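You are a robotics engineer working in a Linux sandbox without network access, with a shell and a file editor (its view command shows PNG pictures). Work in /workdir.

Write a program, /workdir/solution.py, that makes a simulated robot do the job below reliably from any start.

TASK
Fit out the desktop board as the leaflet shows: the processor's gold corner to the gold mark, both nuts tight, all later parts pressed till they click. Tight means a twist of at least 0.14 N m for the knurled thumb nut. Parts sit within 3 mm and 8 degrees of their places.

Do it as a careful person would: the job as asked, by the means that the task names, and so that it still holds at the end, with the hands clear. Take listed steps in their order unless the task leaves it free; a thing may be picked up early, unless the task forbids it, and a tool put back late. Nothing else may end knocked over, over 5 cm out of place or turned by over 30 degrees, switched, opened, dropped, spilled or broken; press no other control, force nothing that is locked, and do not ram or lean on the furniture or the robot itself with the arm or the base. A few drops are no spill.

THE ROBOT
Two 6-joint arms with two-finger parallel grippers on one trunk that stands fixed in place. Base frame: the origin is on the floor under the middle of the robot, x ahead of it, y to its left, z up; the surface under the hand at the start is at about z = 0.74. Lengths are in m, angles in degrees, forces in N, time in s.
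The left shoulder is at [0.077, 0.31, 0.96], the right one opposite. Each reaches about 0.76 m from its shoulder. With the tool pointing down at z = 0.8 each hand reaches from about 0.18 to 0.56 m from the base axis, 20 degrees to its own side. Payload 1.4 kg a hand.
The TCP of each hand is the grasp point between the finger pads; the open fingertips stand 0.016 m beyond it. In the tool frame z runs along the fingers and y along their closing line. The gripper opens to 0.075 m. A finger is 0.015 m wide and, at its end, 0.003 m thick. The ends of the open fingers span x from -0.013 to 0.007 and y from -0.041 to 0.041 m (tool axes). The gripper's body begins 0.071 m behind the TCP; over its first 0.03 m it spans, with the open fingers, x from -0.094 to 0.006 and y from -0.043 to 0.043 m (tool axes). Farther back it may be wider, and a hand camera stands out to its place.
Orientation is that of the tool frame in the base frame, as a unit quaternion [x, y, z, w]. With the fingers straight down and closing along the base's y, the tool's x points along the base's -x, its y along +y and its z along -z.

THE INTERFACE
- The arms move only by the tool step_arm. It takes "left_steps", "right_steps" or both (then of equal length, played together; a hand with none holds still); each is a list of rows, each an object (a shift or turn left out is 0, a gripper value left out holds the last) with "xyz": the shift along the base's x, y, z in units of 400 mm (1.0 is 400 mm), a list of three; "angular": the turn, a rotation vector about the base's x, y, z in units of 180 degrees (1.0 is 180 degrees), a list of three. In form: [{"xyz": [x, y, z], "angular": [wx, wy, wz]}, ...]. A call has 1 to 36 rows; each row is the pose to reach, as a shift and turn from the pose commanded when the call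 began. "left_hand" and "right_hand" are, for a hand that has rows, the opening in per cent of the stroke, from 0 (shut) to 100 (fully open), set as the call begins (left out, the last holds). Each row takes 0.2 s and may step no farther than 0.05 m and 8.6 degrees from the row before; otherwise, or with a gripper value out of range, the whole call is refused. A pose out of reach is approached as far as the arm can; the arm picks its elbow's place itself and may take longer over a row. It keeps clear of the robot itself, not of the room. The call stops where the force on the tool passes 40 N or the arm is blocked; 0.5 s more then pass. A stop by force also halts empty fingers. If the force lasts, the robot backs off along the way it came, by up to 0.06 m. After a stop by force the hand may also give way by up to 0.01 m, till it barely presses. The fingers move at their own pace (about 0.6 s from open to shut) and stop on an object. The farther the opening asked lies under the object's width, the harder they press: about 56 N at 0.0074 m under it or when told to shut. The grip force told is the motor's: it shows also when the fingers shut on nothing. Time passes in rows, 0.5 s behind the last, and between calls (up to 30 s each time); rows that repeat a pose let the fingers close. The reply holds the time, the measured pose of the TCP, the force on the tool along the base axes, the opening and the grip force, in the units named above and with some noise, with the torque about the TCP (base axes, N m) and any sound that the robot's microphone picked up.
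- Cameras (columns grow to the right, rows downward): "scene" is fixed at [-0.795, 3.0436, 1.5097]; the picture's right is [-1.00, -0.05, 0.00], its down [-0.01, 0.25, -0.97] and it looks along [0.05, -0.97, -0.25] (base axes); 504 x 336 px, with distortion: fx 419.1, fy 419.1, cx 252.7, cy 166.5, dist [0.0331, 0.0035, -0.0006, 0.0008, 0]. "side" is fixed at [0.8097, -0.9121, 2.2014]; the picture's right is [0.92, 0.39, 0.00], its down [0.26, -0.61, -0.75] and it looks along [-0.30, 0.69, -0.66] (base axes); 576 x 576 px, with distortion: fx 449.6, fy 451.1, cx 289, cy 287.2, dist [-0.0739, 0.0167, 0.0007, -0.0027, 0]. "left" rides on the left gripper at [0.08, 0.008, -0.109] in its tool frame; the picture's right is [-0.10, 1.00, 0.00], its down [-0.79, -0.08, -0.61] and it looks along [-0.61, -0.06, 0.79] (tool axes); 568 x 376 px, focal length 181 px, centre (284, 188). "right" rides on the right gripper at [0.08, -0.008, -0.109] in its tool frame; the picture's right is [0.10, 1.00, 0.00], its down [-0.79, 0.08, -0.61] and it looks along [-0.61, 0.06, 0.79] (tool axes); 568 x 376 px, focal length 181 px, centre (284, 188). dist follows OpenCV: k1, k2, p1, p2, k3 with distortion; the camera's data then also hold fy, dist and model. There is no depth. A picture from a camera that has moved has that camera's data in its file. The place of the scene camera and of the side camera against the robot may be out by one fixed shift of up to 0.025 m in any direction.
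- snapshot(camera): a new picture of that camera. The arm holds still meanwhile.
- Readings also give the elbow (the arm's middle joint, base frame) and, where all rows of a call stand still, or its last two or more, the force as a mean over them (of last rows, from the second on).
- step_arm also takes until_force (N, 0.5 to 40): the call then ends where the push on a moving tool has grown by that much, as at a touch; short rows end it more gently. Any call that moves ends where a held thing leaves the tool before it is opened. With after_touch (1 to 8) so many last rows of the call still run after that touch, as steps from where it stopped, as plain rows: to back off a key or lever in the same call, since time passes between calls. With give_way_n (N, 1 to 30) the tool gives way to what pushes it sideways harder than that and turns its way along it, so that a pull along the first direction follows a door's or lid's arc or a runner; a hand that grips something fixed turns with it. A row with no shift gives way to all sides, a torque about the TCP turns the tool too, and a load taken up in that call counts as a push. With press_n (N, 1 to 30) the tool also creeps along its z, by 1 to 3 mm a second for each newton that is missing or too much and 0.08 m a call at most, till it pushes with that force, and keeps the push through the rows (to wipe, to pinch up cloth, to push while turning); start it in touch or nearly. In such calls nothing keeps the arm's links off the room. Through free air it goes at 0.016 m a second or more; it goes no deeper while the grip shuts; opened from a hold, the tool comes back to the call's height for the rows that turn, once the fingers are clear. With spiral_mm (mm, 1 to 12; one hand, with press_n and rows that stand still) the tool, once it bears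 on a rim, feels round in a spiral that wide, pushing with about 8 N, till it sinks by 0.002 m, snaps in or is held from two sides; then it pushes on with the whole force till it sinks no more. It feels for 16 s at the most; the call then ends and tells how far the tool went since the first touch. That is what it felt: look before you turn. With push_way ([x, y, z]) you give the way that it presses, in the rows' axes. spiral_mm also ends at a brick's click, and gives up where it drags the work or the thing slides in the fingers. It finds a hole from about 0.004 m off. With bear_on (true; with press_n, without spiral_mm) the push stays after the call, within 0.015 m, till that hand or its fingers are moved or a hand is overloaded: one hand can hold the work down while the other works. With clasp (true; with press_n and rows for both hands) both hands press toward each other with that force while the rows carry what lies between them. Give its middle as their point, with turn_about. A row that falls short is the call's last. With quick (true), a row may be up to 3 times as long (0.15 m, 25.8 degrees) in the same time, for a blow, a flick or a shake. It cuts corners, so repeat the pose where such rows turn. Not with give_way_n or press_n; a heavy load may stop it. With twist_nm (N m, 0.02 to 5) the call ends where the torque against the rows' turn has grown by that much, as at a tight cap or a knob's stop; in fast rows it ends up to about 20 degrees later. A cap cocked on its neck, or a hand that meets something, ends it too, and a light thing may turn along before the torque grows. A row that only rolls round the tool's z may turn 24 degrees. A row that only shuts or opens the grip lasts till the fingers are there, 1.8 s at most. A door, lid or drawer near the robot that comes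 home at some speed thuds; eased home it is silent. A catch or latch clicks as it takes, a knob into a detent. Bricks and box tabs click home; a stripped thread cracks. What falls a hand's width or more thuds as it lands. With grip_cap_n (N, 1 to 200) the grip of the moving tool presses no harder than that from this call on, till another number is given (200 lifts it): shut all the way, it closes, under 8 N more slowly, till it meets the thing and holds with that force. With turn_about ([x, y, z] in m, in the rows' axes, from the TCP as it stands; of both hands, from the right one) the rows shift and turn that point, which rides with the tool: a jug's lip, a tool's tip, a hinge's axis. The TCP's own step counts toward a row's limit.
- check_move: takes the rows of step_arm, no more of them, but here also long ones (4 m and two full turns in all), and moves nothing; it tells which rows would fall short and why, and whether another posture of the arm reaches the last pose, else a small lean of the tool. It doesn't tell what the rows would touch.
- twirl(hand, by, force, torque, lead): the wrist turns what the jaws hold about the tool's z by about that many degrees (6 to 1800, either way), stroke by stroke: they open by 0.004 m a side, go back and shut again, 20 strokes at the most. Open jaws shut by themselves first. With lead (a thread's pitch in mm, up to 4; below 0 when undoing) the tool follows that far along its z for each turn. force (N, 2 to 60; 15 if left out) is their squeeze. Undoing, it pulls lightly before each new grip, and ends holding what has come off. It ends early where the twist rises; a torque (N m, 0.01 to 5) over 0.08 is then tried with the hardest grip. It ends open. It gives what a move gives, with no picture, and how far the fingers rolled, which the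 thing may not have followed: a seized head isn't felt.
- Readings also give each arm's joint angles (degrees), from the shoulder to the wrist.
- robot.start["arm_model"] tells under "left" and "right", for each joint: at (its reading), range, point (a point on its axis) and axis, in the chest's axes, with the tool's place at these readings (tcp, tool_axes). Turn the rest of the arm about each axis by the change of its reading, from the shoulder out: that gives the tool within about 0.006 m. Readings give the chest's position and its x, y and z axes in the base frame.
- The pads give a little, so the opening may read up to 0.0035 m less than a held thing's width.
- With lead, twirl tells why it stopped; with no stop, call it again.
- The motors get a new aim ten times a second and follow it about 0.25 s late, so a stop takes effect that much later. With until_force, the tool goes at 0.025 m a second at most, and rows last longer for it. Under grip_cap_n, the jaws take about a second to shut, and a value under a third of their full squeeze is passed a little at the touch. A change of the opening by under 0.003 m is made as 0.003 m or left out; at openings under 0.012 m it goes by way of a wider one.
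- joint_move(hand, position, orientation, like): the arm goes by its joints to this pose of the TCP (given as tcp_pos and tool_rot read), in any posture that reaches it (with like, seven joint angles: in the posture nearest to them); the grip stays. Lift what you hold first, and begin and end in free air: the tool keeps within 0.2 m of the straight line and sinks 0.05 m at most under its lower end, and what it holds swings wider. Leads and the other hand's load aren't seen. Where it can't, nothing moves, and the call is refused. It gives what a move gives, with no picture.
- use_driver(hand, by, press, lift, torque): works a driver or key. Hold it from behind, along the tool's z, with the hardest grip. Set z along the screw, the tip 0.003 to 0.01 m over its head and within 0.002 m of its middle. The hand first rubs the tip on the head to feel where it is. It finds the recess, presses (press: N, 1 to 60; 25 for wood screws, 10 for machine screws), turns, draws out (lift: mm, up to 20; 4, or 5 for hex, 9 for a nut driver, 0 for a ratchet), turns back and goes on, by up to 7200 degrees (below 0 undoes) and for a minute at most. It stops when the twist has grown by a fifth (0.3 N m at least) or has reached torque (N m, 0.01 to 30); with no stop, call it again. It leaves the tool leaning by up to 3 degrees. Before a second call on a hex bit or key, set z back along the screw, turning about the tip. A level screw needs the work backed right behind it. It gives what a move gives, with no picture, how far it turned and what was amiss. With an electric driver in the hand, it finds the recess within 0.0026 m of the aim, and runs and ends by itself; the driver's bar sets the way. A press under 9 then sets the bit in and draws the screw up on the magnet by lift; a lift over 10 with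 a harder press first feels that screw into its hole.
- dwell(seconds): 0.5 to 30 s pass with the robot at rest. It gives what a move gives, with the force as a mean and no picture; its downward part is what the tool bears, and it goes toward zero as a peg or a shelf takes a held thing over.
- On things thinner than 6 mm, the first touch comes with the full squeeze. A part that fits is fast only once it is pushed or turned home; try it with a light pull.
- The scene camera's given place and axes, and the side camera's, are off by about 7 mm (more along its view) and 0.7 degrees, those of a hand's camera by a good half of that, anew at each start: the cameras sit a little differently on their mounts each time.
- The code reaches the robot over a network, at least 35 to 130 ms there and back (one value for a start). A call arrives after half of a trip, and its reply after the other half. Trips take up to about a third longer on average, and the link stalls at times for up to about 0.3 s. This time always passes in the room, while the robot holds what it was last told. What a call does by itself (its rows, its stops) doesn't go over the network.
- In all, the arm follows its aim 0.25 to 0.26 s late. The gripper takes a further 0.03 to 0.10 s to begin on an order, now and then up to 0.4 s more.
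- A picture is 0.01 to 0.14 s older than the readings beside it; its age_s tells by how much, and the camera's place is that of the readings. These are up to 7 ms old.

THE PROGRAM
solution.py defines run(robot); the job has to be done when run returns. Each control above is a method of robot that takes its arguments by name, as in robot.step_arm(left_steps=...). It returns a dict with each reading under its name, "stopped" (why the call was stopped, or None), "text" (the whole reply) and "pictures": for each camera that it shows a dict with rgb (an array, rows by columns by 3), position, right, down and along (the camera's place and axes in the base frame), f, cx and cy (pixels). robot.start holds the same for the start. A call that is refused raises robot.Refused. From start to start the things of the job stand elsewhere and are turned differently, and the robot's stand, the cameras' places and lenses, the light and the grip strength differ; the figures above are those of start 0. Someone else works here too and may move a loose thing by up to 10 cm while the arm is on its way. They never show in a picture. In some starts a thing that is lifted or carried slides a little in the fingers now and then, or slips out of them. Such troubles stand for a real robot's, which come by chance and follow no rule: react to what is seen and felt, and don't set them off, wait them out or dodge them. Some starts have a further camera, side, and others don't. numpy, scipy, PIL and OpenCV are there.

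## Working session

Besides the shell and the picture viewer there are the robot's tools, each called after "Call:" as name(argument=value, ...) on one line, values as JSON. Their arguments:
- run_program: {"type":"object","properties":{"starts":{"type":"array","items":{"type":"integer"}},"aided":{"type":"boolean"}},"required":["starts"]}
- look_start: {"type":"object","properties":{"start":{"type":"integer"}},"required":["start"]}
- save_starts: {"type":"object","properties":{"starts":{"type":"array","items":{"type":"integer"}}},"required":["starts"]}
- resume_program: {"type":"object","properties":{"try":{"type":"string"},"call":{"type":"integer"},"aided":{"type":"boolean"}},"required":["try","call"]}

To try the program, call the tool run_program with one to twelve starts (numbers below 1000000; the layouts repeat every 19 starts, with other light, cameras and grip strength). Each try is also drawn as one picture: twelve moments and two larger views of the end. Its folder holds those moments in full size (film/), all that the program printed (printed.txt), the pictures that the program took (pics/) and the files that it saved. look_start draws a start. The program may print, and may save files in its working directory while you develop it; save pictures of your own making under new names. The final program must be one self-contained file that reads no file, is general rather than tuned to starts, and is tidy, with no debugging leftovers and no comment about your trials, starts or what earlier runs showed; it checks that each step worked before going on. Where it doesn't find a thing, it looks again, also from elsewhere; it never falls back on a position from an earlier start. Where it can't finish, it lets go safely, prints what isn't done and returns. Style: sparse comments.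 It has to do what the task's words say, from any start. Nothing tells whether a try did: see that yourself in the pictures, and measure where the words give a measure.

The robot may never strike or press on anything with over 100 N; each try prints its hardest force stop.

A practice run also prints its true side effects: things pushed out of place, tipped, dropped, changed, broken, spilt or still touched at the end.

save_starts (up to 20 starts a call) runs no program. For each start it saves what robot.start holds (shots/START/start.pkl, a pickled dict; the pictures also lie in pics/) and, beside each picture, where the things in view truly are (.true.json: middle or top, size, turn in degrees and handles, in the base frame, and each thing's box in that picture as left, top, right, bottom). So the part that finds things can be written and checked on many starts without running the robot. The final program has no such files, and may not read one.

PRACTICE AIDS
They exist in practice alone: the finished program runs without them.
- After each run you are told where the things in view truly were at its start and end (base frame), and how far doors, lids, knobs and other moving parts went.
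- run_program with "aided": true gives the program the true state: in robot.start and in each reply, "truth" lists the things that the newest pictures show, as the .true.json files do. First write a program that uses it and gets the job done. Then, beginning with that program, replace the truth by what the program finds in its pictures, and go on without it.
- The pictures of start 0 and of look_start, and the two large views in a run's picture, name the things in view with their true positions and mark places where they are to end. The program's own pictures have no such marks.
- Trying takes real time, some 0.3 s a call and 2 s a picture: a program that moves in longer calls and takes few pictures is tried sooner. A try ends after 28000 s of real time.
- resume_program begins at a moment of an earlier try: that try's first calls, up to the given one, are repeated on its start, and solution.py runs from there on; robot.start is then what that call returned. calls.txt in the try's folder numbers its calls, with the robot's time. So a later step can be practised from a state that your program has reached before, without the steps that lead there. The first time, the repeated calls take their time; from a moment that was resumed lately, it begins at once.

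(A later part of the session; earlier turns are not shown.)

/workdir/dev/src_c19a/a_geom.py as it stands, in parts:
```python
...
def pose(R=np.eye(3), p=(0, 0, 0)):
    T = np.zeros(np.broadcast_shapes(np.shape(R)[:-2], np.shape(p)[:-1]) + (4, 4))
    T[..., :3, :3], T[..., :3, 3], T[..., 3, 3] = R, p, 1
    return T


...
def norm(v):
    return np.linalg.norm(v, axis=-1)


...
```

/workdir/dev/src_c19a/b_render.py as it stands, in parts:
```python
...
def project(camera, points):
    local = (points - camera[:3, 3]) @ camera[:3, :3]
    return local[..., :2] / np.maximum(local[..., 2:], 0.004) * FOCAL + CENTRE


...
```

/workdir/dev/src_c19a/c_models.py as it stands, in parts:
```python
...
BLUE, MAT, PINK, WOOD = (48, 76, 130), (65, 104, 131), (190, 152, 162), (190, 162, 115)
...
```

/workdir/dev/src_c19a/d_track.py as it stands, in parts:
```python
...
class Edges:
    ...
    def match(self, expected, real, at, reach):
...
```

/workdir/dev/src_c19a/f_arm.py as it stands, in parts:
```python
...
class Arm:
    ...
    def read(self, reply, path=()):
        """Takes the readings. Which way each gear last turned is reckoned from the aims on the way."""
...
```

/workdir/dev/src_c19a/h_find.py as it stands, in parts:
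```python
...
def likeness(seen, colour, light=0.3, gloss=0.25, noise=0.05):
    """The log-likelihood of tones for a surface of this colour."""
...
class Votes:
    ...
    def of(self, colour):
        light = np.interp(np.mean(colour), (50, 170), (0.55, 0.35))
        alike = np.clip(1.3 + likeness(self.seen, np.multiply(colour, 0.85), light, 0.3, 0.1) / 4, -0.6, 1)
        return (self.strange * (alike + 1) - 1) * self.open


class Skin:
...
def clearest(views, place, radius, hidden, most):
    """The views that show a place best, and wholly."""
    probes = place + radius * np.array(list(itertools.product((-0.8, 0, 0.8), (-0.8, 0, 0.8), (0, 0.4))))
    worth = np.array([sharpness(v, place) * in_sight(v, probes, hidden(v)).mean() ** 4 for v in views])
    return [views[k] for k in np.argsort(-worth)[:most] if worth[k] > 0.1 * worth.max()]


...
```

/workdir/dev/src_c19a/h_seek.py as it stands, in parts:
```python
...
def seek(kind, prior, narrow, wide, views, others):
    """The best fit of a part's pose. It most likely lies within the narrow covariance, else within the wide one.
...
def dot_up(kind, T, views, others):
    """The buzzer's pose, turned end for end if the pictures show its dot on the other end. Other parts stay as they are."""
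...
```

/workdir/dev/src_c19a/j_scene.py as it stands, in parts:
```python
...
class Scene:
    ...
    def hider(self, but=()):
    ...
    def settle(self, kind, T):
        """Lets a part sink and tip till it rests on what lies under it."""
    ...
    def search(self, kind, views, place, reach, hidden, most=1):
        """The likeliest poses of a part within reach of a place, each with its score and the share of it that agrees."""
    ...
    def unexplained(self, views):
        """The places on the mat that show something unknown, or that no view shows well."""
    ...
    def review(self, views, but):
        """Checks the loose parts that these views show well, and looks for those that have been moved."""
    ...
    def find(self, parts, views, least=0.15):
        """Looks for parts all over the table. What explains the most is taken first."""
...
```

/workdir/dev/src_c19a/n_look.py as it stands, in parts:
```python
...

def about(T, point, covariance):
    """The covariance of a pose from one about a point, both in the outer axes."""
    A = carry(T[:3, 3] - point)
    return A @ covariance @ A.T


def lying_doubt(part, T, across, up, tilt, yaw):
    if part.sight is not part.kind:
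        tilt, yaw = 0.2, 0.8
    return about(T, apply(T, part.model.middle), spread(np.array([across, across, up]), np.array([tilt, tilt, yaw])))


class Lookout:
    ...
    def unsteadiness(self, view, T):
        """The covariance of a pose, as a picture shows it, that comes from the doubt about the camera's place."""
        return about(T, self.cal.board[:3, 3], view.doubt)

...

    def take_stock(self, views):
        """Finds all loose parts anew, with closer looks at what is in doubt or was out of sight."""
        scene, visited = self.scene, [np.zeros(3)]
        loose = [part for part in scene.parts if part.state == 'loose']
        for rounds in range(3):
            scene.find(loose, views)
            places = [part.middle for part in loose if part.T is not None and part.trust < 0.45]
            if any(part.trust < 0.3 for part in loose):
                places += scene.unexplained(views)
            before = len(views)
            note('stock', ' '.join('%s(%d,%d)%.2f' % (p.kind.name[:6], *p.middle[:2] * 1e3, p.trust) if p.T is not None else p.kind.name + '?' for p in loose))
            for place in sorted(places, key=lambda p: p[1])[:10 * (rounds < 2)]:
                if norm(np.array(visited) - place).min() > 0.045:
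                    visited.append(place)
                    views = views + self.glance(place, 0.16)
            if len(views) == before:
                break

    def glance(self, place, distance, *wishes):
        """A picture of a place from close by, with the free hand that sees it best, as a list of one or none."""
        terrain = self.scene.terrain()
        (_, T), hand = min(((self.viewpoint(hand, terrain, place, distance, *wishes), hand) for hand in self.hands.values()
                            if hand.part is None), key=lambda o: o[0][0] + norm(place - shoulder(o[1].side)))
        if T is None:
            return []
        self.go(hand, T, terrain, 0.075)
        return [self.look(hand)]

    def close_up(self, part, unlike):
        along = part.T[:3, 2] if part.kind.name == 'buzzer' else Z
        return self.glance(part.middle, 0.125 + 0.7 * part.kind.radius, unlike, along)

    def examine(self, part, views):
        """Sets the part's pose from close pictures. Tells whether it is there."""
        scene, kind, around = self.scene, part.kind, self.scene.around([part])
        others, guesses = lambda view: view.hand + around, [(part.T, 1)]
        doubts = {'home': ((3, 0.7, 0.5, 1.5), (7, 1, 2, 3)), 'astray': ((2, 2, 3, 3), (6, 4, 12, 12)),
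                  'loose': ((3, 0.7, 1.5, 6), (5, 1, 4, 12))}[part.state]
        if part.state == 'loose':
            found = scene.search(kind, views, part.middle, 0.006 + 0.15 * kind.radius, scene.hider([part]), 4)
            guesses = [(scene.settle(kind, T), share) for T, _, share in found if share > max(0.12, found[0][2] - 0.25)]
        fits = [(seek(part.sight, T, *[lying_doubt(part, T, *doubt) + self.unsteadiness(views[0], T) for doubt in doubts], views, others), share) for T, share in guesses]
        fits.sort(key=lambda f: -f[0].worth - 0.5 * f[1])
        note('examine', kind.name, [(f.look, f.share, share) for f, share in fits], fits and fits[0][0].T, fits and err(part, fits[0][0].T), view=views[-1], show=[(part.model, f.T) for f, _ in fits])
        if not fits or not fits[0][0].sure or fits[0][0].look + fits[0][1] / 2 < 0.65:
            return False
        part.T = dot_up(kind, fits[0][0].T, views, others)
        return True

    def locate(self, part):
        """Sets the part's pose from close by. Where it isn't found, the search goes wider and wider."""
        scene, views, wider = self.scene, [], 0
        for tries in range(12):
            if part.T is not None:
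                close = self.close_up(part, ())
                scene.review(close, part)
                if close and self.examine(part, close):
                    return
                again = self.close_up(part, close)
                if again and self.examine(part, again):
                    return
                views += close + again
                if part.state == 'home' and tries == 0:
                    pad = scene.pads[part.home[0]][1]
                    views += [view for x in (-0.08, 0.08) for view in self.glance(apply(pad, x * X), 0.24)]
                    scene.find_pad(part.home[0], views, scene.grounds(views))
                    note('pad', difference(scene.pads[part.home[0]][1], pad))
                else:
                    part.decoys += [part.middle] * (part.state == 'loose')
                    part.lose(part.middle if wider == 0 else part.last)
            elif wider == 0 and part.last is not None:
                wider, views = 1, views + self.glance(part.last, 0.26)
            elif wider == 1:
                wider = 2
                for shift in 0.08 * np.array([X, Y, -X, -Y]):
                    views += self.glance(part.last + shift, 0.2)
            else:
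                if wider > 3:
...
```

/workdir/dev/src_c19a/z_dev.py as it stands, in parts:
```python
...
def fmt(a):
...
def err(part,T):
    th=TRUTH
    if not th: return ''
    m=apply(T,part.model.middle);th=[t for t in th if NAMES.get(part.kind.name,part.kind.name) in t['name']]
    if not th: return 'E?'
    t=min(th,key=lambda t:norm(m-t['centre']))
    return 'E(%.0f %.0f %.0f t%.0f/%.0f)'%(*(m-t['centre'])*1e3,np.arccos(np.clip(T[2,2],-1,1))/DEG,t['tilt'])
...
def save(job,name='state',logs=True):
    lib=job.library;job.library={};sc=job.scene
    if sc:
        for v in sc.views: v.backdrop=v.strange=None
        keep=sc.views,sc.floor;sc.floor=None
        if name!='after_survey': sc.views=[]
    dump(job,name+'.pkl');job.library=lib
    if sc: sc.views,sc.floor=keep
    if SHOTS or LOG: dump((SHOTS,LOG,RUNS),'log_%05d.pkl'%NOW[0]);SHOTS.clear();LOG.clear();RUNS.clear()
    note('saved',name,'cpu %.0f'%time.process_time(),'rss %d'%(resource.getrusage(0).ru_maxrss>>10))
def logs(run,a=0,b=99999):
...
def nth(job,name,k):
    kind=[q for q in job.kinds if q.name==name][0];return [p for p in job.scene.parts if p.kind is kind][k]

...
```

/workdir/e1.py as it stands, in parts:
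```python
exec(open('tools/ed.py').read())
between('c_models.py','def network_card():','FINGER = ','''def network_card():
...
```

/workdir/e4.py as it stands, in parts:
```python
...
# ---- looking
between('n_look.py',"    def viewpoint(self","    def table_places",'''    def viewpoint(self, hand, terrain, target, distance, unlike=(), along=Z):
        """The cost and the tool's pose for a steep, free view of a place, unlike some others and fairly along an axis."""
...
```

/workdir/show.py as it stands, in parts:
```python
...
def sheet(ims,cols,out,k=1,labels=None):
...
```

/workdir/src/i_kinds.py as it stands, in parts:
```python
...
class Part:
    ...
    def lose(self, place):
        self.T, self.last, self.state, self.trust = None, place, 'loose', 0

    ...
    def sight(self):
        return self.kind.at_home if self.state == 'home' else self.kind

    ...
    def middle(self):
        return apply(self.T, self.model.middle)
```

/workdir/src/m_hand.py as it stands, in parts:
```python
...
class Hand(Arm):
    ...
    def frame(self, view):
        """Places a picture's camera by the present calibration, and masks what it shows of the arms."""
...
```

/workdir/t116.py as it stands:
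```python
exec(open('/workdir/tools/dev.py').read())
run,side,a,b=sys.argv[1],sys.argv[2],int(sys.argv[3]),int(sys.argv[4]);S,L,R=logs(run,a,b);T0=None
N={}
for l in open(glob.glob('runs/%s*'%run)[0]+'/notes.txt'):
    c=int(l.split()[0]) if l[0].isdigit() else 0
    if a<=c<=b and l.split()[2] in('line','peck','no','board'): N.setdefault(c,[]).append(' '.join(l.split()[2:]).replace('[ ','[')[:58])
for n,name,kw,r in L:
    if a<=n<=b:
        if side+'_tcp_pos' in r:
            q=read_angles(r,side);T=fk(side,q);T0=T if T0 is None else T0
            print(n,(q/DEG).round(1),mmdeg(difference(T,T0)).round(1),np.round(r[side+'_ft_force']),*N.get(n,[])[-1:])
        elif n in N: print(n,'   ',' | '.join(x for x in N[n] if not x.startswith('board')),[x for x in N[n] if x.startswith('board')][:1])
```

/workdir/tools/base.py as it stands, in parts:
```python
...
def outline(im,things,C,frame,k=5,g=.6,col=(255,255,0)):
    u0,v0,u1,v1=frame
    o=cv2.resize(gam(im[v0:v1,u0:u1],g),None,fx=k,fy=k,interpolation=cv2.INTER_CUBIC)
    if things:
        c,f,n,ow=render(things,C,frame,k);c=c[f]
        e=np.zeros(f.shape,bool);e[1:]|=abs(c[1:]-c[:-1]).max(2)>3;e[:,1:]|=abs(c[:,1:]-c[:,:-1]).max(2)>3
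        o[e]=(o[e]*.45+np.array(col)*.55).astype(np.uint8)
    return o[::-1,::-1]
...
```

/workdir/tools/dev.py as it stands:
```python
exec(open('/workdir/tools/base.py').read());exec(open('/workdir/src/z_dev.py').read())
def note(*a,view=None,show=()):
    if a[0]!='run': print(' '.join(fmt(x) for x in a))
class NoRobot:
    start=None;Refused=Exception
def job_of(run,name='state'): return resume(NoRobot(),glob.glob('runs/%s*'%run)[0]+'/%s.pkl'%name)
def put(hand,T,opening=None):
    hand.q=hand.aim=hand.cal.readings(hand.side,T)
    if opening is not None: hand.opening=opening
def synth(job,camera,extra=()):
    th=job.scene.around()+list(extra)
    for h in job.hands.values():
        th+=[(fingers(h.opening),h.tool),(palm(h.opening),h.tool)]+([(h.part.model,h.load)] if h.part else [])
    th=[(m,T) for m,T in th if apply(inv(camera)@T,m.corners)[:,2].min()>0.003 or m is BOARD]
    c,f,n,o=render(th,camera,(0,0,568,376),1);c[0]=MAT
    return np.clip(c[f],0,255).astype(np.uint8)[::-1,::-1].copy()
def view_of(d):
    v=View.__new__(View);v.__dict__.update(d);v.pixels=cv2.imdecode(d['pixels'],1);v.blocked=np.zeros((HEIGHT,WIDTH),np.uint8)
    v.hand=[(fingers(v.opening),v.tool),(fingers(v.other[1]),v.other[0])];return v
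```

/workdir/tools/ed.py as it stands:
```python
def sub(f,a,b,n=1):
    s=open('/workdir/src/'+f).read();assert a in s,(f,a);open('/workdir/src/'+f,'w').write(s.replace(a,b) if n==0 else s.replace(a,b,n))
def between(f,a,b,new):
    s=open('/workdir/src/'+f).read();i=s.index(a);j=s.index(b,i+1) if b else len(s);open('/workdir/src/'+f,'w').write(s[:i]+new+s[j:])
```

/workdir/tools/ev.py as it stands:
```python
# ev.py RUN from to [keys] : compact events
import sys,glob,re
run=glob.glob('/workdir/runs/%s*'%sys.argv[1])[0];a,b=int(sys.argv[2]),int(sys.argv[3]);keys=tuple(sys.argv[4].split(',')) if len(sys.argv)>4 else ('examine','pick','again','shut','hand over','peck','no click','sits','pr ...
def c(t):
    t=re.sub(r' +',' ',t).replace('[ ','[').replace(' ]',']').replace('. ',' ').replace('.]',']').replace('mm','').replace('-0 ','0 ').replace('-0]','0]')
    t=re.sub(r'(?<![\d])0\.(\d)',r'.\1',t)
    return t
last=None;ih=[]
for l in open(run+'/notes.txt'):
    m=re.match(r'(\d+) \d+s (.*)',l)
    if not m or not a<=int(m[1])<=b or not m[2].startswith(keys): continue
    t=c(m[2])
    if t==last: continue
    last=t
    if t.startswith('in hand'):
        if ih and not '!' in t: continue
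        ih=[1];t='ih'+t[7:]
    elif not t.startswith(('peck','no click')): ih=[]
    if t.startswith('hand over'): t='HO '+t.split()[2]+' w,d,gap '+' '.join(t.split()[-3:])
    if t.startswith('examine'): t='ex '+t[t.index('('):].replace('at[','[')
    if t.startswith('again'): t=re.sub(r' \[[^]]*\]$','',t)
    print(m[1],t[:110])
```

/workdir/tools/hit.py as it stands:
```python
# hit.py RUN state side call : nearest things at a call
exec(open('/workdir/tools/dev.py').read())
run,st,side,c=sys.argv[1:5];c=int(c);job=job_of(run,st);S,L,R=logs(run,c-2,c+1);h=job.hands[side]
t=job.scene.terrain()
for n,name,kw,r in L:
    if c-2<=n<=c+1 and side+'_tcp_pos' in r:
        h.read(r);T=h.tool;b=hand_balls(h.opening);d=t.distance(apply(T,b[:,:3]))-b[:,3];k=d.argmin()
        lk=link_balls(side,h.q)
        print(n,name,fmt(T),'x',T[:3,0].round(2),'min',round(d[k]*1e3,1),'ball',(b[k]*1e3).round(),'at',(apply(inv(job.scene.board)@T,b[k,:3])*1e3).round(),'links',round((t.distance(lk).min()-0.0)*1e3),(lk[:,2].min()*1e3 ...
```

View /workdir/v/a.png

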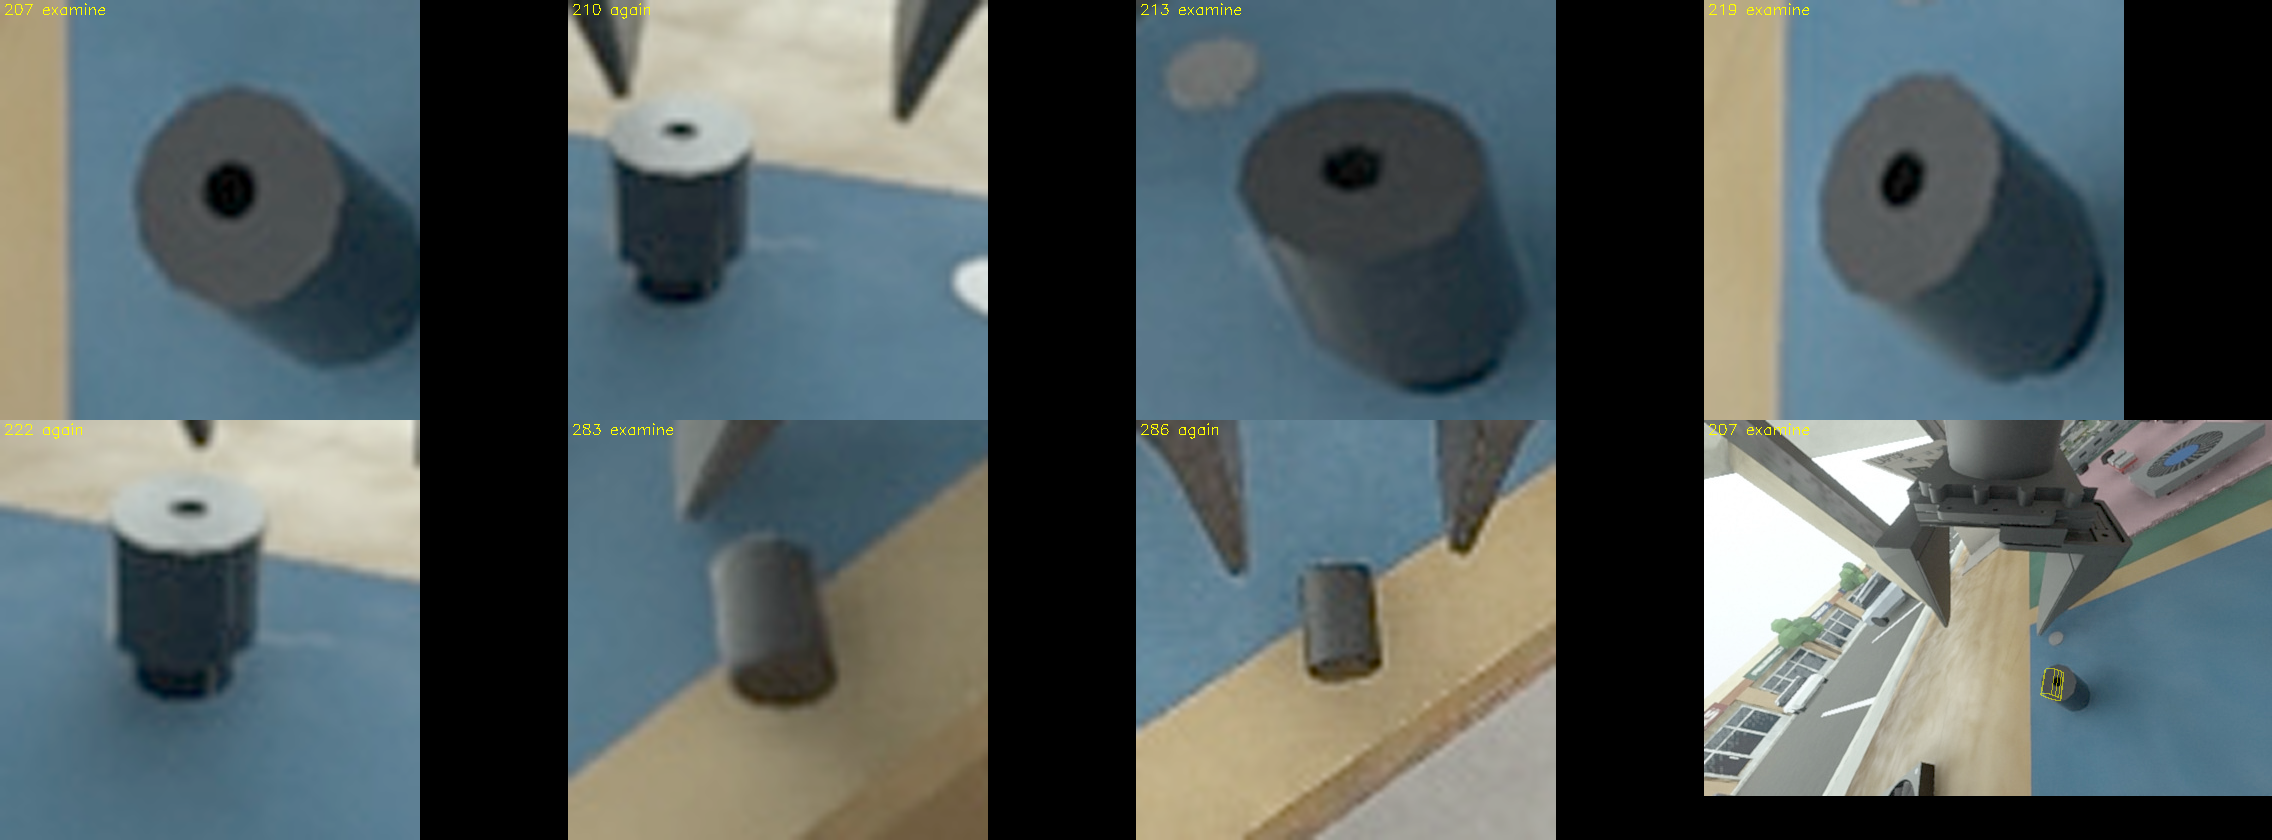

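```bash
cd /workdir; cat > t117.py <<'EOF'
import glob,re,collections,numpy as np
D=collections.defaultdict(list)
for r in sorted(glob.glob('runs/03[7-9]*')+glob.glob('runs/04[0-2]*')):
    try: L=open(r+'/notes.txt').read().split('\n')
    except: continue
    for i,l in enumerate(L):
        m=re.match(r'(\d+) \d+s examine ([a-z ]+) \(\(([-\d.m]+) ([-\d.m]+) ([-\d.m]+)\)',l)
        if not m: continue
        v=[float(x[:-2])/1e3 if x.endswith('mm') else float(x) for x in m.groups()[2:]]
        ok=None
        for x in L[i+1:i+40]:
            if ' examine ' in x: ok=False;break
            s=re.match(r'\d+ \d+s shut ([\d.]+)mm \[([\d.]+)\]',x)
            if s: ok=-5<float(s[1])-float(s[2])<1;break
            if ' shut ' in x: ok=False;break
        D[m[2]].append((v[0]+v[1]/2,v[2],bool(ok),r[5:8]+r[14:]+'@'+m[1]))
for k,v in D.items():
    g=sorted(x[0] for x in v if x[2]);b=sorted((round(x[0],2),x[3]) for x in v if not x[2])
    print(k,len(g),np.percentile(g,[0,5,25,50]).round(2) if g else '','| not picked',len(b),np.histogram([x[0] for x in b],[0,.6,.7,.8,.9,1,1.1,1.2,2])[0], [(round(x[0],2),x[3]) for x in sorted(v) if x[2]][:2])
EOF
python3 t117.py; grep -n "def nut" -A8 src/c_models.py;  grep -n "def buzzer" -A5 src/c_models.py; grep -n "^[A-Z, ]* = " src/c_models.py | head
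```

```text
processor 34 [1.34 1.4  1.44 1.48] | not picked 0 [0 0 0 0 0 0 0 0] [(1.34, '03738@37'), (1.39, '04167@57')]
socket frame 19 [1.37 1.38 1.4  1.42] | not picked 0 [0 0 0 0 0 0 0 0] [(1.37, '03738@68'), (1.39, '03744@73')]
cooler 24 [1.02 1.16 1.23 1.29] | not picked 2 [0 0 0 0 0 1 1 0] [(1.02, '03967@159'), (1.16, '03970@130')]
thumb nut 32 [0.96 1.13 1.4  1.49] | not picked 162 [108  23  12   4   2   0   1  12] [(0.96, '03744@254'), (1.05, '03959@305')]
fan 14 [1.42 1.42 1.46 1.52] | not picked 17 [ 0  0  0  0  0  0  0 17] [(1.42, '03970@570'), (1.42, '03959@484')]
square heat sink 30 [1.3  1.32 1.37 1.4 ] | not picked 44 [15  0  1  0  0  0  0 28] [(1.29, '04166@90'), (1.31, '03748@491')]
long heat sink 67 [0.75 0.82 0.92 1.  ] | not picked 99 [37 11 12 15  9  5  3  7] [(0.75, '04159@361'), (0.76, '04171@193')]
clock cell 28 [0.72 0.74 0.86 1.09] | not picked 258 [40 44 54 42 21 17 20 20] [(0.72, '04169@256'), (0.73, '04165@306')]
stick drive 33 [1.36 1.42 1.52 1.57] | not picked 28 [11  2  3  2  1  0  0  9] [(1.36, '03970@1111'), (1.42, '03749@1159')]
drive heat sink 30 [0.79 0.91 0.98 1.07] | not picked 51 [36  5  5  0  2  2  0  0] [(0.79, '03740@1545'), (0.88, '03971@912')]
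memory stick 50 [1.18 1.32 1.39 1.47] | not picked 104 [40 10 10  7  4  6 11 11] [(1.18, '04284@56'), (1.25, '03749@1529')]
security module 26 [0.99 1.22 1.41 1.45] | not picked 42 [10  2  8  9  3  0  0 10] [(0.99, '03749@1860'), (1.21, '04279@148')]
buzzer 26 [1.1  1.24 1.35 1.42] | not picked 87 [21 13 23 12  9  1  3  5] [(1.1, '03748@2057'), (1.23, '03738@1515')]
start button 25 [1.   1.04 1.32 1.42] | not picked 63 [32  2  2  4  6  6  3  8] [(0.99, '03747@1561'), (1.01, '03744@2112')]
wireless module 21 [1.   1.04 1.33 1.55] | not picked 59 [18 12 11  2  2  0  3 11] [(1.0, '04281@465'), (1.04, '03743@1873')]
network card 19 [1.31 1.31 1.37 1.42] | not picked 77 [43  8  7  6  2  0  0 11] [(1.31, '03740@2809'), (1.31, '04283@341')]
video card 15 [1.08 1.09 1.15 1.23] | not picked 41 [17  1  0  2  5  5  6  5] [(1.08, '04279@542'), (1.09, '04279@520')]
92:def nut():
93-    return [disc((0, 0), 19.6, (6.8, 24), BLACK, sides=16), disc((0, 0), 13.5, (0, 6.8), BLACK),
94-            disc((0, 0), 4.6, (0, 24.03), (15, 15, 15), hard=False)]
95-
96-
97-def fan():
98-    return [box(58, 58, (0, 14.7), BLACK), disc((0, 0), 55, (0, 14.72), (38, 38, 38), 2, False, 20),
99-            disc((0, 0), 18, (0, 14.8), (230, 160, 110), 2, False, 16)] + [
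100-        disc((x, y), 4, (0, 15), SILVER, 2, False, 8) for x in (-24.5, 24.5) for y in (-24.5, 24.5)]
156:def buzzer():
157-    return [disc((0, 0), 12, (0, 16), BLACK, sides=16), disc((0, 0), 2.5, (0, 16.1), SILVER, 2, False, 8)]
158-
159-
160-def network_card():
161-    return [box(2, (-46, 22), (5, 48), GREEN), box(2, (-13, -7.4), (0, 5), GOLD), box(2, (-4.2, 13), (0, 5), GOLD),
4:WHITE, BLACK, SLIT = (185, 185, 178), (52, 52, 54), (40, 40, 40)
5:SILVER, STEEL, GREY = (165, 168, 170), (130, 132, 136), (92, 94, 100)
6:GOLD, RED, GREEN = (190, 150, 60), (175, 58, 55), (65, 130, 88)
7:BLUE, MAT, PINK, WOOD = (48, 76, 130), (65, 104, 131), (190, 152, 162), (190, 162, 115)
8:GROUNDS = np.float32([MAT, PINK, WOOD])
10:SOCKET = (-48, -15)
11:STUDS = ((-48, 43), (-48, -73))
55:BOARD = Model(board_solids())
58:FOAMS = {'network card': ((3, -36), (38, 61), 27), 'wireless module': ((-61, -36), (17, 36), 23),
70:RACK, PAD = Model(rack_solids()), Model([box(150, 212, (0, 5), PINK)])
```

```bash
cd /workdir; cat tools/base.py; cat > t118.py <<'EOF'
# re-run the finder on saved surveys; sheet of crops for small dark parts
exec(open('/workdir/tools/dev.py').read())
def note(*a,**k): pass
ims=[];lab=[]
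for run in sorted(glob.glob('runs/%s*'%sys.argv[1])):
    job=job_of(os.path.basename(run),'after_survey');sc=job.scene;V=sc.views;loose=[p for p in sc.parts if p.state=='loose']
    sc.find(loose,V);out=[]
    for p in loose:
        small=p.kind.name[:4] in('thum','buzz','long')
        if p.T is None: out.append(p.kind.name[:4]+'?')
        elif small or p.trust<.5: out.append('%s(%d,%d)%.2f'%(p.kind.name[:4],*p.middle[:2]*1e3,p.trust))
        if small:
            if p.T is None: ims.append(np.zeros((120,120,3),np.uint8));lab.append('none');continue
            v=clearest(V,p.middle,p.kind.radius,sc.covered,1)[0];px=project(v.camera,p.middle);h=30;u,w=int(np.clip(px[0],h,568-h)),int(np.clip(px[1],h,376-h))
            ims.append(outline(v.pixels,[],v.camera,(u-h,w-h,u+h,w+h),2));lab.append(run[-2:]+p.kind.name[:4]+'%.2f'%p.trust)
    print(run[-2:],' '.join(out),flush=True)
sheet(ims,10,'v/a.png',1,lab)
EOF
cat > /tmp/e.py <<'EOF'
exec(open('tools/ed.py').read())
sub('h_find.py','''        light = np.interp(np.mean(colour), (50, 170), (0.55, 0.35))
        alike = np.clip(1.3 + likeness(self.seen, np.multiply(colour, 0.85), light, 0.3, 0.1) / 4, -0.6, 1)
''','''        light = np.interp(np.mean(colour), (50, 170), (0.55, 0.35))
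        lit, mirroring = np.multiply(colour, 0.85), np.multiply(colour, 0.4) + np.multiply(MAT, 0.2)
        alike = np.maximum(likeness(self.seen, lit, light, 0.3, 0.1), likeness(self.seen, mirroring, 0.3, 0.2, 0.1) - 2)
        alike = np.clip(1.3 + alike / 4, -0.6, 1)
''')
EOF
time python3 t118.py 042; python3 /tmp/e.py; time python3 t118.py 042
```

```text
import sys,os,glob,pickle,time
os.chdir('/workdir');sys.path.insert(0,'/workdir')
for _f in sorted(glob.glob('src/[a-y]_*.py')): exec(compile(open(_f).read(),_f,'exec'))
from show import snaps,img,sheet
np.set_printoptions(precision=2,suppress=True,linewidth=170)
def gam(im,g=.6): return (255*np.clip(im/255,0,1)**g).astype(np.uint8)
def load8():
    ids,C=pickle.load(open('poses8.pkl','rb'));S=snaps('004_start8');return [img(S[i]) for i in ids],C
def outline(im,things,C,frame,k=5,g=.6,col=(255,255,0)):
    u0,v0,u1,v1=frame
    o=cv2.resize(gam(im[v0:v1,u0:u1],g),None,fx=k,fy=k,interpolation=cv2.INTER_CUBIC)
    if things:
        c,f,n,ow=render(things,C,frame,k);c=c[f]
        e=np.zeros(f.shape,bool);e[1:]|=abs(c[1:]-c[:-1]).max(2)>3;e[:,1:]|=abs(c[:,1:]-c[:,:-1]).max(2)>3
        o[e]=(o[e]*.45+np.array(col)*.55).astype(np.uint8)
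    return o[::-1,::-1]
sys.modules['sol']=sys.modules['__main__']
def mmdeg(d): return np.r_[d[:3]*1e3,d[3:]/DEG]
def data(s):
    cal,V=pickle.load(open('data/s%d.pkl'%s,'rb'))
    for v in V:
        v.blocked=outline_mask(v.camera,bodies_of([(palm(v.opening),v.tool)]),3);v.hand=[(fingers(v.opening),v.tool)];v.backdrop=None
        balance(v,np.ones(3),cal.board)
    return cal,V
def mosaic(cal,V,x,y,z,pitch=.001,power=6):
    g=np.stack(np.meshgrid(np.arange(x[1],x[0],-pitch),np.arange(y[1],y[0],-pitch),indexing='ij'),-1);p=apply(cal.board,np.c_[g.reshape(-1,2),np.full(g[...,0].size,z)]).reshape(g.shape[:2]+(3,));tot=0;wt=1e-9
    for v in V:
        px=project(v.camera,p);d=p-v.camera[:3,3];ok=(d@v.camera[:3,2]>.01)&(px>0).all(-1)&(px<(567,375)).all(-1)&(sample(v.blocked|outline_mask(v.camera,bodies_of(v.hand),2),px)==0)
        w=(ok*(-d[...,2]/norm(d)**2/5)**power)[...,None];tot=tot+w*sample(v.pixels/v.gain,px);wt=wt+w
    return np.clip(tot/wt,0,255).astype(np.uint8)
import json
def truth(s):
    th={}
    for f in glob.glob(f'shots/{s}/pics/*.true.json'):
        for t in json.load(open(f))['things']: th[(t['name'],tuple(t['centre']))]=t
    return list(th.values())
76 thum(734,-17)0.52 thum(621,-185)0.36 long(375,60)0.83 long(699,-186)0.70 buzz(439,-392)0.36
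77 thum(361,-155)0.56 thum(302,-282)0.41 long(361,-2)0.88 long(584,-240)0.84 buzz(705,-267)0.68
78 thum(603,-347)0.51 thum(671,83)0.49 long(281,268)0.85 long(636,-405)0.78 buzz(313,-60)0.36
79 thum(616,-232)0.37 thum(265,-359)0.40 long(336,-34)0.88 long(518,-444)0.82 buzz(723,-484)0.77
80 thum(360,-85)0.55 thum? long(288,267)0.86 long(634,-232)0.81 buzz(432,-185)0.44
81 thum(640,-228)0.48 thum(512,-238)0.24 long(730,-443)0.78 long(346,170)0.74 buzz(375,-186)0.61
82 thum(575,-283)0.50 thum(652,-233)0.50 long(286,149)0.82 long(640,-305)0.77 buzz(330,-18)0.34
83 thum(289,-269)0.57 thum? long(589,-364)0.87 long(329,-19)0.88 buzz(554,-488)0.69
84 thum(689,-237)0.46 thum? long(324,61)0.89 long(566,-428)0.81 secu(724,312)0.47 buzz(692,-194)0.73
85 thum(307,-119)0.49 thum(546,-362)0.18 long(629,101)0.79 long(684,-313)0.71 buzz(649,-426)0.71
76 thum(733,-17)0.51 thum(621,-184)0.44 long(375,60)0.84 long(699,-186)0.71 buzz(439,-392)0.36
77 thum(361,-155)0.62 thum(697,-263)0.48 long(361,-2)0.88 long(584,-240)0.84 buzz(537,-492)0.30
78 thum(603,-347)0.58 thum(669,82)0.48 long(281,268)0.85 long(636,-405)0.79 buzz(313,-61)0.41
79 thum(615,-232)0.45 thum(265,-359)0.40 long(336,-34)0.88 long(518,-444)0.82 buzz(723,-484)0.77
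80 thum(360,-85)0.63 thum(428,-183)0.38 long(291,266)0.83 long(634,-232)0.81 buzz(315,-115)0.38
81 thum(641,-229)0.51 thum(508,-236)0.51 long(729,-443)0.78 long(346,170)0.74 buzz(374,-187)0.65
82 thum(575,-282)0.57 thum(651,-233)0.56 long(286,149)0.82 long(640,-305)0.77 buzz(330,-18)0.38
83 thum(289,-269)0.60 thum(556,-485)0.51 long(589,-364)0.87 long(329,-19)0.88 buzz(302,-194)0.67
84 thum(689,-237)0.46 thum? long(324,61)0.89 long(566,-428)0.81 secu(724,312)0.47 buzz(692,-194)0.72
85 thum(307,-119)0.53 thum(546,-362)0.18 long(629,101)0.79 long(686,-314)0.71 buzz(649,-426)0.70
real	1m34.515s
user	1m34.131s
sys	0m0.539s

real	1m38.607s
user	1m38.506s
sys	0m0.381s
```

View /workdir/v/a.png

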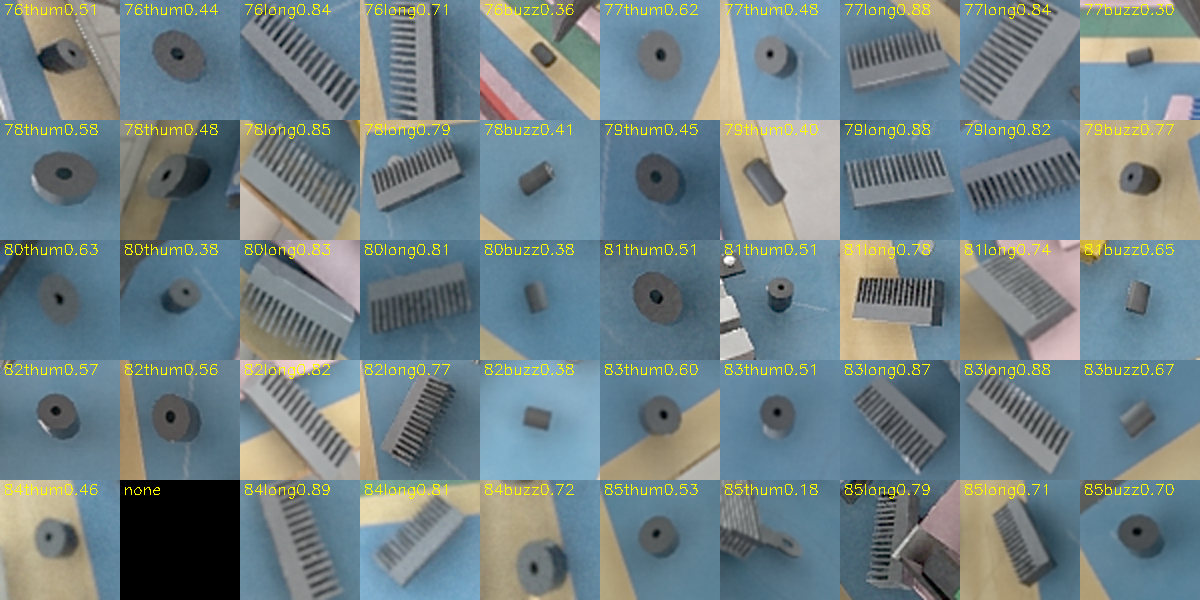

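```bash
cd /workdir; cat > /tmp/e.py <<'EOF'
exec(open('tools/ed.py').read())
between('n_look.py','    def take_stock(self, views):','    def glance(','''    def take_stock(self, views):
        """Finds all loose parts anew, with closer looks at what is in doubt or was out of sight."""
        scene, visited = self.scene, [np.zeros(3)]
        loose = [part for part in scene.parts if part.state == 'loose']
        scene.find(loose, views)
        for rounds in range(4):
            before = len(views)
            note('stock', ' '.join('%s(%d,%d)%.2f' % (p.kind.name[:6], *p.middle[:2] * 1e3, p.trust) if p.T is not None else p.kind.name + '?' for p in loose))
            for part in loose:
                if part.T is not None and part.trust < (1 if part.kind.name in LOOK_ALIKE else 0.45):
                    close = self.close_up(part, ())
                    views = views + close
                    if close and not self.examine(part, close):
                        part.trust = 0
            if rounds < 3 and any(part.trust < 0.3 for part in loose):
                scene.find([part for part in loose if part.trust < 0.3], views)
                for place in sorted(scene.unexplained(views), key=lambda p: p[1]) * any(part.trust < 0.3 for part in loose):
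                    if norm(np.array(visited) - place).min() > 0.045:
                        visited.append(place)
                        views = views + self.glance(place, 0.16)
                scene.find([part for part in loose if part.trust < 0.3], views)
            if len(views) == before:
                break

''')
between('n_look.py','    def examine(self, part, views):','    def locate(','''    def best_fit(self, part, views, place, reach, but):
        """The merit of the part's best fit near a place, which is over 1 if it passes, and its pose."""
        scene, kind, around = self.scene, part.kind, self.scene.around(but)
        others, guesses = lambda view: view.hand + around, [(part.T, 1)]
        doubts = {'home': ((3, 0.7, 0.5, 1.5), (7, 1, 2, 3)), 'astray': ((2, 2, 3, 3), (6, 4, 12, 12)),
                  'loose': ((3, 0.7, 1.5, 6), (5, 1, 4, 12))}[part.state]
        if part.state == 'loose':
            found = scene.search(kind, views, place, reach + 0.15 * kind.radius, scene.hider(but), 4)
            guesses = [(scene.settle(kind, T), share) for T, _, share in found if share > max(0.12, found[0][2] - 0.25)]
        fits = [(seek(part.sight, T, *[lying_doubt(part, T, *doubt) + self.unsteadiness(views[0], T) for doubt in doubts], views, others), share) for T, share in guesses]
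        fits.sort(key=lambda f: -f[0].worth - 0.5 * f[1])
        note('examine', kind.name, [(f.look, f.share, share) for f, share in fits], fits and fits[0][0].T, fits and err(part, fits[0][0].T), view=views[-1], show=[(part.model, f.T) for f, _ in fits])
        if not fits or not fits[0][0].sure or fits[0][0].look + fits[0][1] / 2 < 0.65:
            return 0, None
        fit, strict = fits[0][0], part.state == 'loose' and kind.name not in HARD_TO_SEE
        return (fit.look + fit.share / 2) / (0.95 if strict else 0.72), dot_up(kind, fit.T, views, others)

    def examine(self, part, views):
        """Sets the part's pose from close pictures, or that of another part that turns out to lie there. Tells whether it is there."""
        place, rivals = part.middle, {}
        found = [(*self.best_fit(part, views, place, 0.006, [part]), part)]
        if part.state == 'loose' and found[0][0] < 1.25:
            for other in sorted(self.scene.parts, key=lambda p: -p.trust):
                alike = {part.kind.name, other.kind.name} <= LOOK_ALIKE
                if other.state == 'loose' and other.kind is not part.kind and (alike or other.T is None and other.kind.name not in HARD_TO_SEE):
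                    rivals[other.kind] = other
            found += [(*self.best_fit(other, views, place, 0.014, [part, other]), other) for other in rivals.values()]
        merit, T, winner = max(found, key=lambda f: f[0] - 0.12 * (f[2] is not part))
        if merit < 1 + 0.12 * (winner is not part):
            return False
        winner.T, winner.trust = T, 1
        if winner is not part:
            part.decoys.append(place)
            part.lose(part.last)
        return winner is part

''')
sub('n_look.py','''def about(T, point''','''LOOK_ALIKE = {'thumb nut', 'buzzer'}
HARD_TO_SEE = {'long heat sink', 'drive heat sink', 'clock cell', 'video card'}


def about(T, point''')
between('n_look.py','''            if part.T is not None:
                close = self.close_up(part, ())
                scene.review''','''                if part.state == 'home' and tries == 0:''','''            if part.T is not None:
                place, close = part.middle, []
                for _ in range(2):
                    close = self.close_up(part, close) if part.T is not None else []
                    views += close
                    scene.review(close, part)
                    if close and self.examine(part, close):
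                        return
''')
sub('n_look.py','''                    part.decoys += [part.middle] * (part.state == 'loose')
                    part.lose(part.middle if wider == 0 else part.last)''','''                    part.decoys += [place] * (part.state == 'loose')
                    part.lose(place if wider == 0 else part.last)''')
EOF
python3 /tmp/e.py; sed -n '/def locate/,/def in_hand/p' src/n_look.py
cat > t119.py <<'EOF'
# t119.py RUN state part k call : examine offline
exec(open('/workdir/tools/dev.py').read())
job=job_of(sys.argv[1],sys.argv[2]);p=nth(job,sys.argv[3],int(sys.argv[4]))
for c in sys.argv[5:]:
    c=int(c);S=logs(sys.argv[1],c,c)[0];d,show=[(s[2],s[3]) for s in S if s[0]==c][0];v=view_of(d);job.hands[v.side].frame(v);p.T=show[0][1];p.state='loose'
    t=time.time();print(c,job.examine(p,[v]),round(time.time()-t,1),[(q.kind.name,fmt(q.T),q.trust) for q in job.scene.parts if q.kind.name in LOOK_ALIKE and q.T is not None])
EOF
python3 t119.py 042_start85 after_security_module buzzer 0 207 219 283 | cut -c1-250
```

```text
    def locate(self, part):
        """Sets the part's pose from close by. Where it isn't found, the search goes wider and wider."""
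        scene, views, wider = self.scene, [], 0
        for tries in range(12):
            if part.T is not None:
                place, close = part.middle, []
                for _ in range(2):
                    close = self.close_up(part, close) if part.T is not None else []
                    views += close
                    scene.review(close, part)
                    if close and self.examine(part, close):
                        return
                if part.state == 'home' and tries == 0:
                    pad = scene.pads[part.home[0]][1]
                    views += [view for x in (-0.08, 0.08) for view in self.glance(apply(pad, x * X), 0.24)]
                    scene.find_pad(part.home[0], views, scene.grounds(views))
                    note('pad', difference(scene.pads[part.home[0]][1], pad))
                else:
                    part.decoys += [place] * (part.state == 'loose')
                    part.lose(place if wider == 0 else part.last)
            elif wider == 0 and part.last is not None:
                wider, views = 1, views + self.glance(part.last, 0.26)
            elif wider == 1:
                wider = 2
                for shift in 0.08 * np.array([X, Y, -X, -Y]):
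                    views += self.glance(part.last + shift, 0.2)
            else:
                if wider > 3:
                    part.decoys = []
                if wider > 5:
                    break
                self.take_stock([view for side in SIDE for place in self.table_places(side) for view in self.glance(place, 0.22)])
                views, wider = [], wider + 2
            if part.T is None and views:
                scene.find([p for p in scene.parts if p.T is None], views)
                note('refind', part.T)
        raise Stuck('the %s was not found' % part.kind.name)

    def in_hand(self, hand, views, around):
examine buzzer ((0.66 0.31 0.69) (0.61 0.30 0.74) (0.64 0.24 0.68) (0.65 0.30 0.63)) at[ 659 -423  746] z[-0.19 -0.98 -0.  ] y[-0.98  0.19 -0.  ] 
examine thumb nut ((1.05 0.90 0.43) (0.83 0.70 0.51) (0.59 0.33 0.40) (0.53 0.28 0.38)) at[ 646 -423  740] z[-0.    0.01  1.  ] y[-0.06  1.   -0.01] 
207 False 0.9 [('thumb nut', 'at[ 310 -122  740] z[0. 0. 1.] y[-0.2   0.98  0.  ]', np.float64(0.4980026694609676)), ('thumb nut', 'at[ 646 -423  740] z[-0.    0.01  1.  ] y[-0.06  1.   -0.01]', 1)]
examine buzzer () () ()
examine thumb nut () () ()
219 False 0.1 [('thumb nut', 'at[ 310 -122  740] z[0. 0. 1.] y[-0.2   0.98  0.  ]', np.float64(0.4980026694609676)), ('thumb nut', 'at[ 646 -423  740] z[-0.    0.01  1.  ] y[-0.06  1.   -0.01]', 1), ('buzzer', 'at[ 666 -432  746] z[-0.99 -0.17  0.01]
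examine buzzer ((0.88 0.73 0.66) (0.83 0.69 0.65) (0.27 0.34 0.52) (0.34 0.33 0.50)) at[281 -41 746] z[ 0.89 -0.46  0.01] y[-0.46 -0.89  0.03] 
dot -1 0.53 25 23
283 True 0.4 [('thumb nut', 'at[ 310 -122  740] z[0. 0. 1.] y[-0.2   0.98  0.  ]', np.float64(0.4980026694609676)), ('thumb nut', 'at[ 646 -423  740] z[-0.    0.01  1.  ] y[-0.06  1.   -0.01]', 1), ('buzzer', 'at[281 -41 746] z[ 0.89 -0.46  0.01] y[-
```

```bash
cd /workdir; grep -E "^ *27[6-9]\b" runs/042_start85/calls.txt | cut -c1-300; grep -E "^27[4-9] " runs/042_start85/notes.txt | cut -c1-200; python3 t116.py 042_start85 right 272 281; python3 tools/hit.py 042_start85 after_wireless_module right 549;  python3 tools/ev.py 042_start85 530 552
```

```text
276 627.1 s step_arm
277 627.2 s snapshot
278 638.2 s step_arm
279 639.0 s joint_move
275 623s board 0.00 0 [0. 0. 0. 0. 0. 0.] 2
277 627s board 0.81 352 [ 0.3  0.2  0.8  0.1 -0.1  0. ] 1
277 627s stock cooler(554,-312)0.92 thumb (309,-120)0.65 thumb (649,-423)0.49 fan(788,-338)0.61 square(557,172)0.88 long h(683,-311)0.76 long h(632,99)0.78 buzzer(280,-45)0.56 start (334,193)0.80 wire
278 638s !! stopped in row 17 (right hand): the force on the tool passed its limit at 40 N (the readings are from after the stop)
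272 [-21.7  50.7 -28.2  60.4  -0.4 109.7] [0. 0. 0. 0. 0. 0.] [11. -4. -0.]
273      ['board 0.00 0 [0. 0. 0. 0. 0. 0.] 2']
274 [-33.4  41.3  -4.2  71.7   2.5  49. ] [-205.3   10.7  -13.6   16.9   15.5   49.3] [ 6. -4. -2.]
275      ['board 0.00 0 [0. 0. 0. 0. 0. 0.] 2']
276 [10.8 40.8 -2.8 70.1  3.6 49.5] [-188.7  257.3  -16.    10.6   21.5   92.1] [ 7.  1. -0.]
277      ['board 0.81 352 [0.3 0.2 0.8 0.1 -0.1 0. ] 1']
278 [ 39.4  21.9  54.8 -24.2   3.   71.7] [-243.4  425.9  -72.9   -9.2  -35.1   95.9] [-0. -1.  3.]
279 [ 39.3  21.9  54.8 -24.2   3.   71.7] [-243.4  425.8  -72.9   -9.1  -35.1   95.9] [-1. -1.  2.]
280 [ 39.3  21.9  54.8 -24.2   3.   71.7] [-243.2  425.6  -72.9   -9.2  -35.    95.8] [ 0. -0.  1.]
281 [ 39.   11.6  57.1 -17.8   3.2  71.5] [-250.7  418.1  -37.6   -9.5  -36.8   95.5] [ 2.  4. -2.]
547 joint_move at[ 561 -138  787] z[-0.02  0.07 -1.  ] y[ 1.   -0.04 -0.02] x [0.04 1.   0.07] min 10.2 ball [-7.  7. 16.  0.] at [ 56. -69.  16.] links 15 959.0 [-8. -2.  2.] [-0.  -0.1 -0. ]
548 step_arm at[ 559 -139  781] z[-0.04  0.06 -1.  ] y[ 1.   -0.04 -0.04] x [0.04 1.   0.06] min 3.8 ball [-7.  7. 16.  0.] at [ 54. -70.  10.] links 15 953.0 [ 4.  0. 24.] [-0.4  0.  -0. ]
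549 step_arm at[ 562 -138  784] z[-0.01  0.08 -1.  ] y[ 1.   -0.02 -0.01] x [0.02 1.   0.08] min 6.9 ball [-7.  7. 16.  0.] at [ 58. -68.  13.] links 15 955.0 [3. 0. 2.] [ 0.1 -0.1  0.2]
550 joint_move at[ 563 -137  785] z[-0.01  0.08 -1.  ] y[ 1.   -0.02 -0.01] x [0.02 1.   0.08] min 7.8 ball [-7.  7. 16.  0.] at [ 58. -68.  14.] links 15 956.0 [ 4. -0.  3.] [ 0.1 -0.1  0.1]
530 ih .44/.60/.8 [1.9 .4 4.9 -2 1.9 -2.8]
530 peck 2.8 [-1 1.7 4.1 1.3 -.2 -.2] 11.1 E(1 -1 -1 t1/2)
543 peck 3.1 [.6 -1.6 3.8 -1.3 -.3 .1] 10.7 E(1 -1 -1 t1/3)
549 !! stopped in row 8 (right hand): the force on the tool passed its limit at 40 N (the readings are from after 
```

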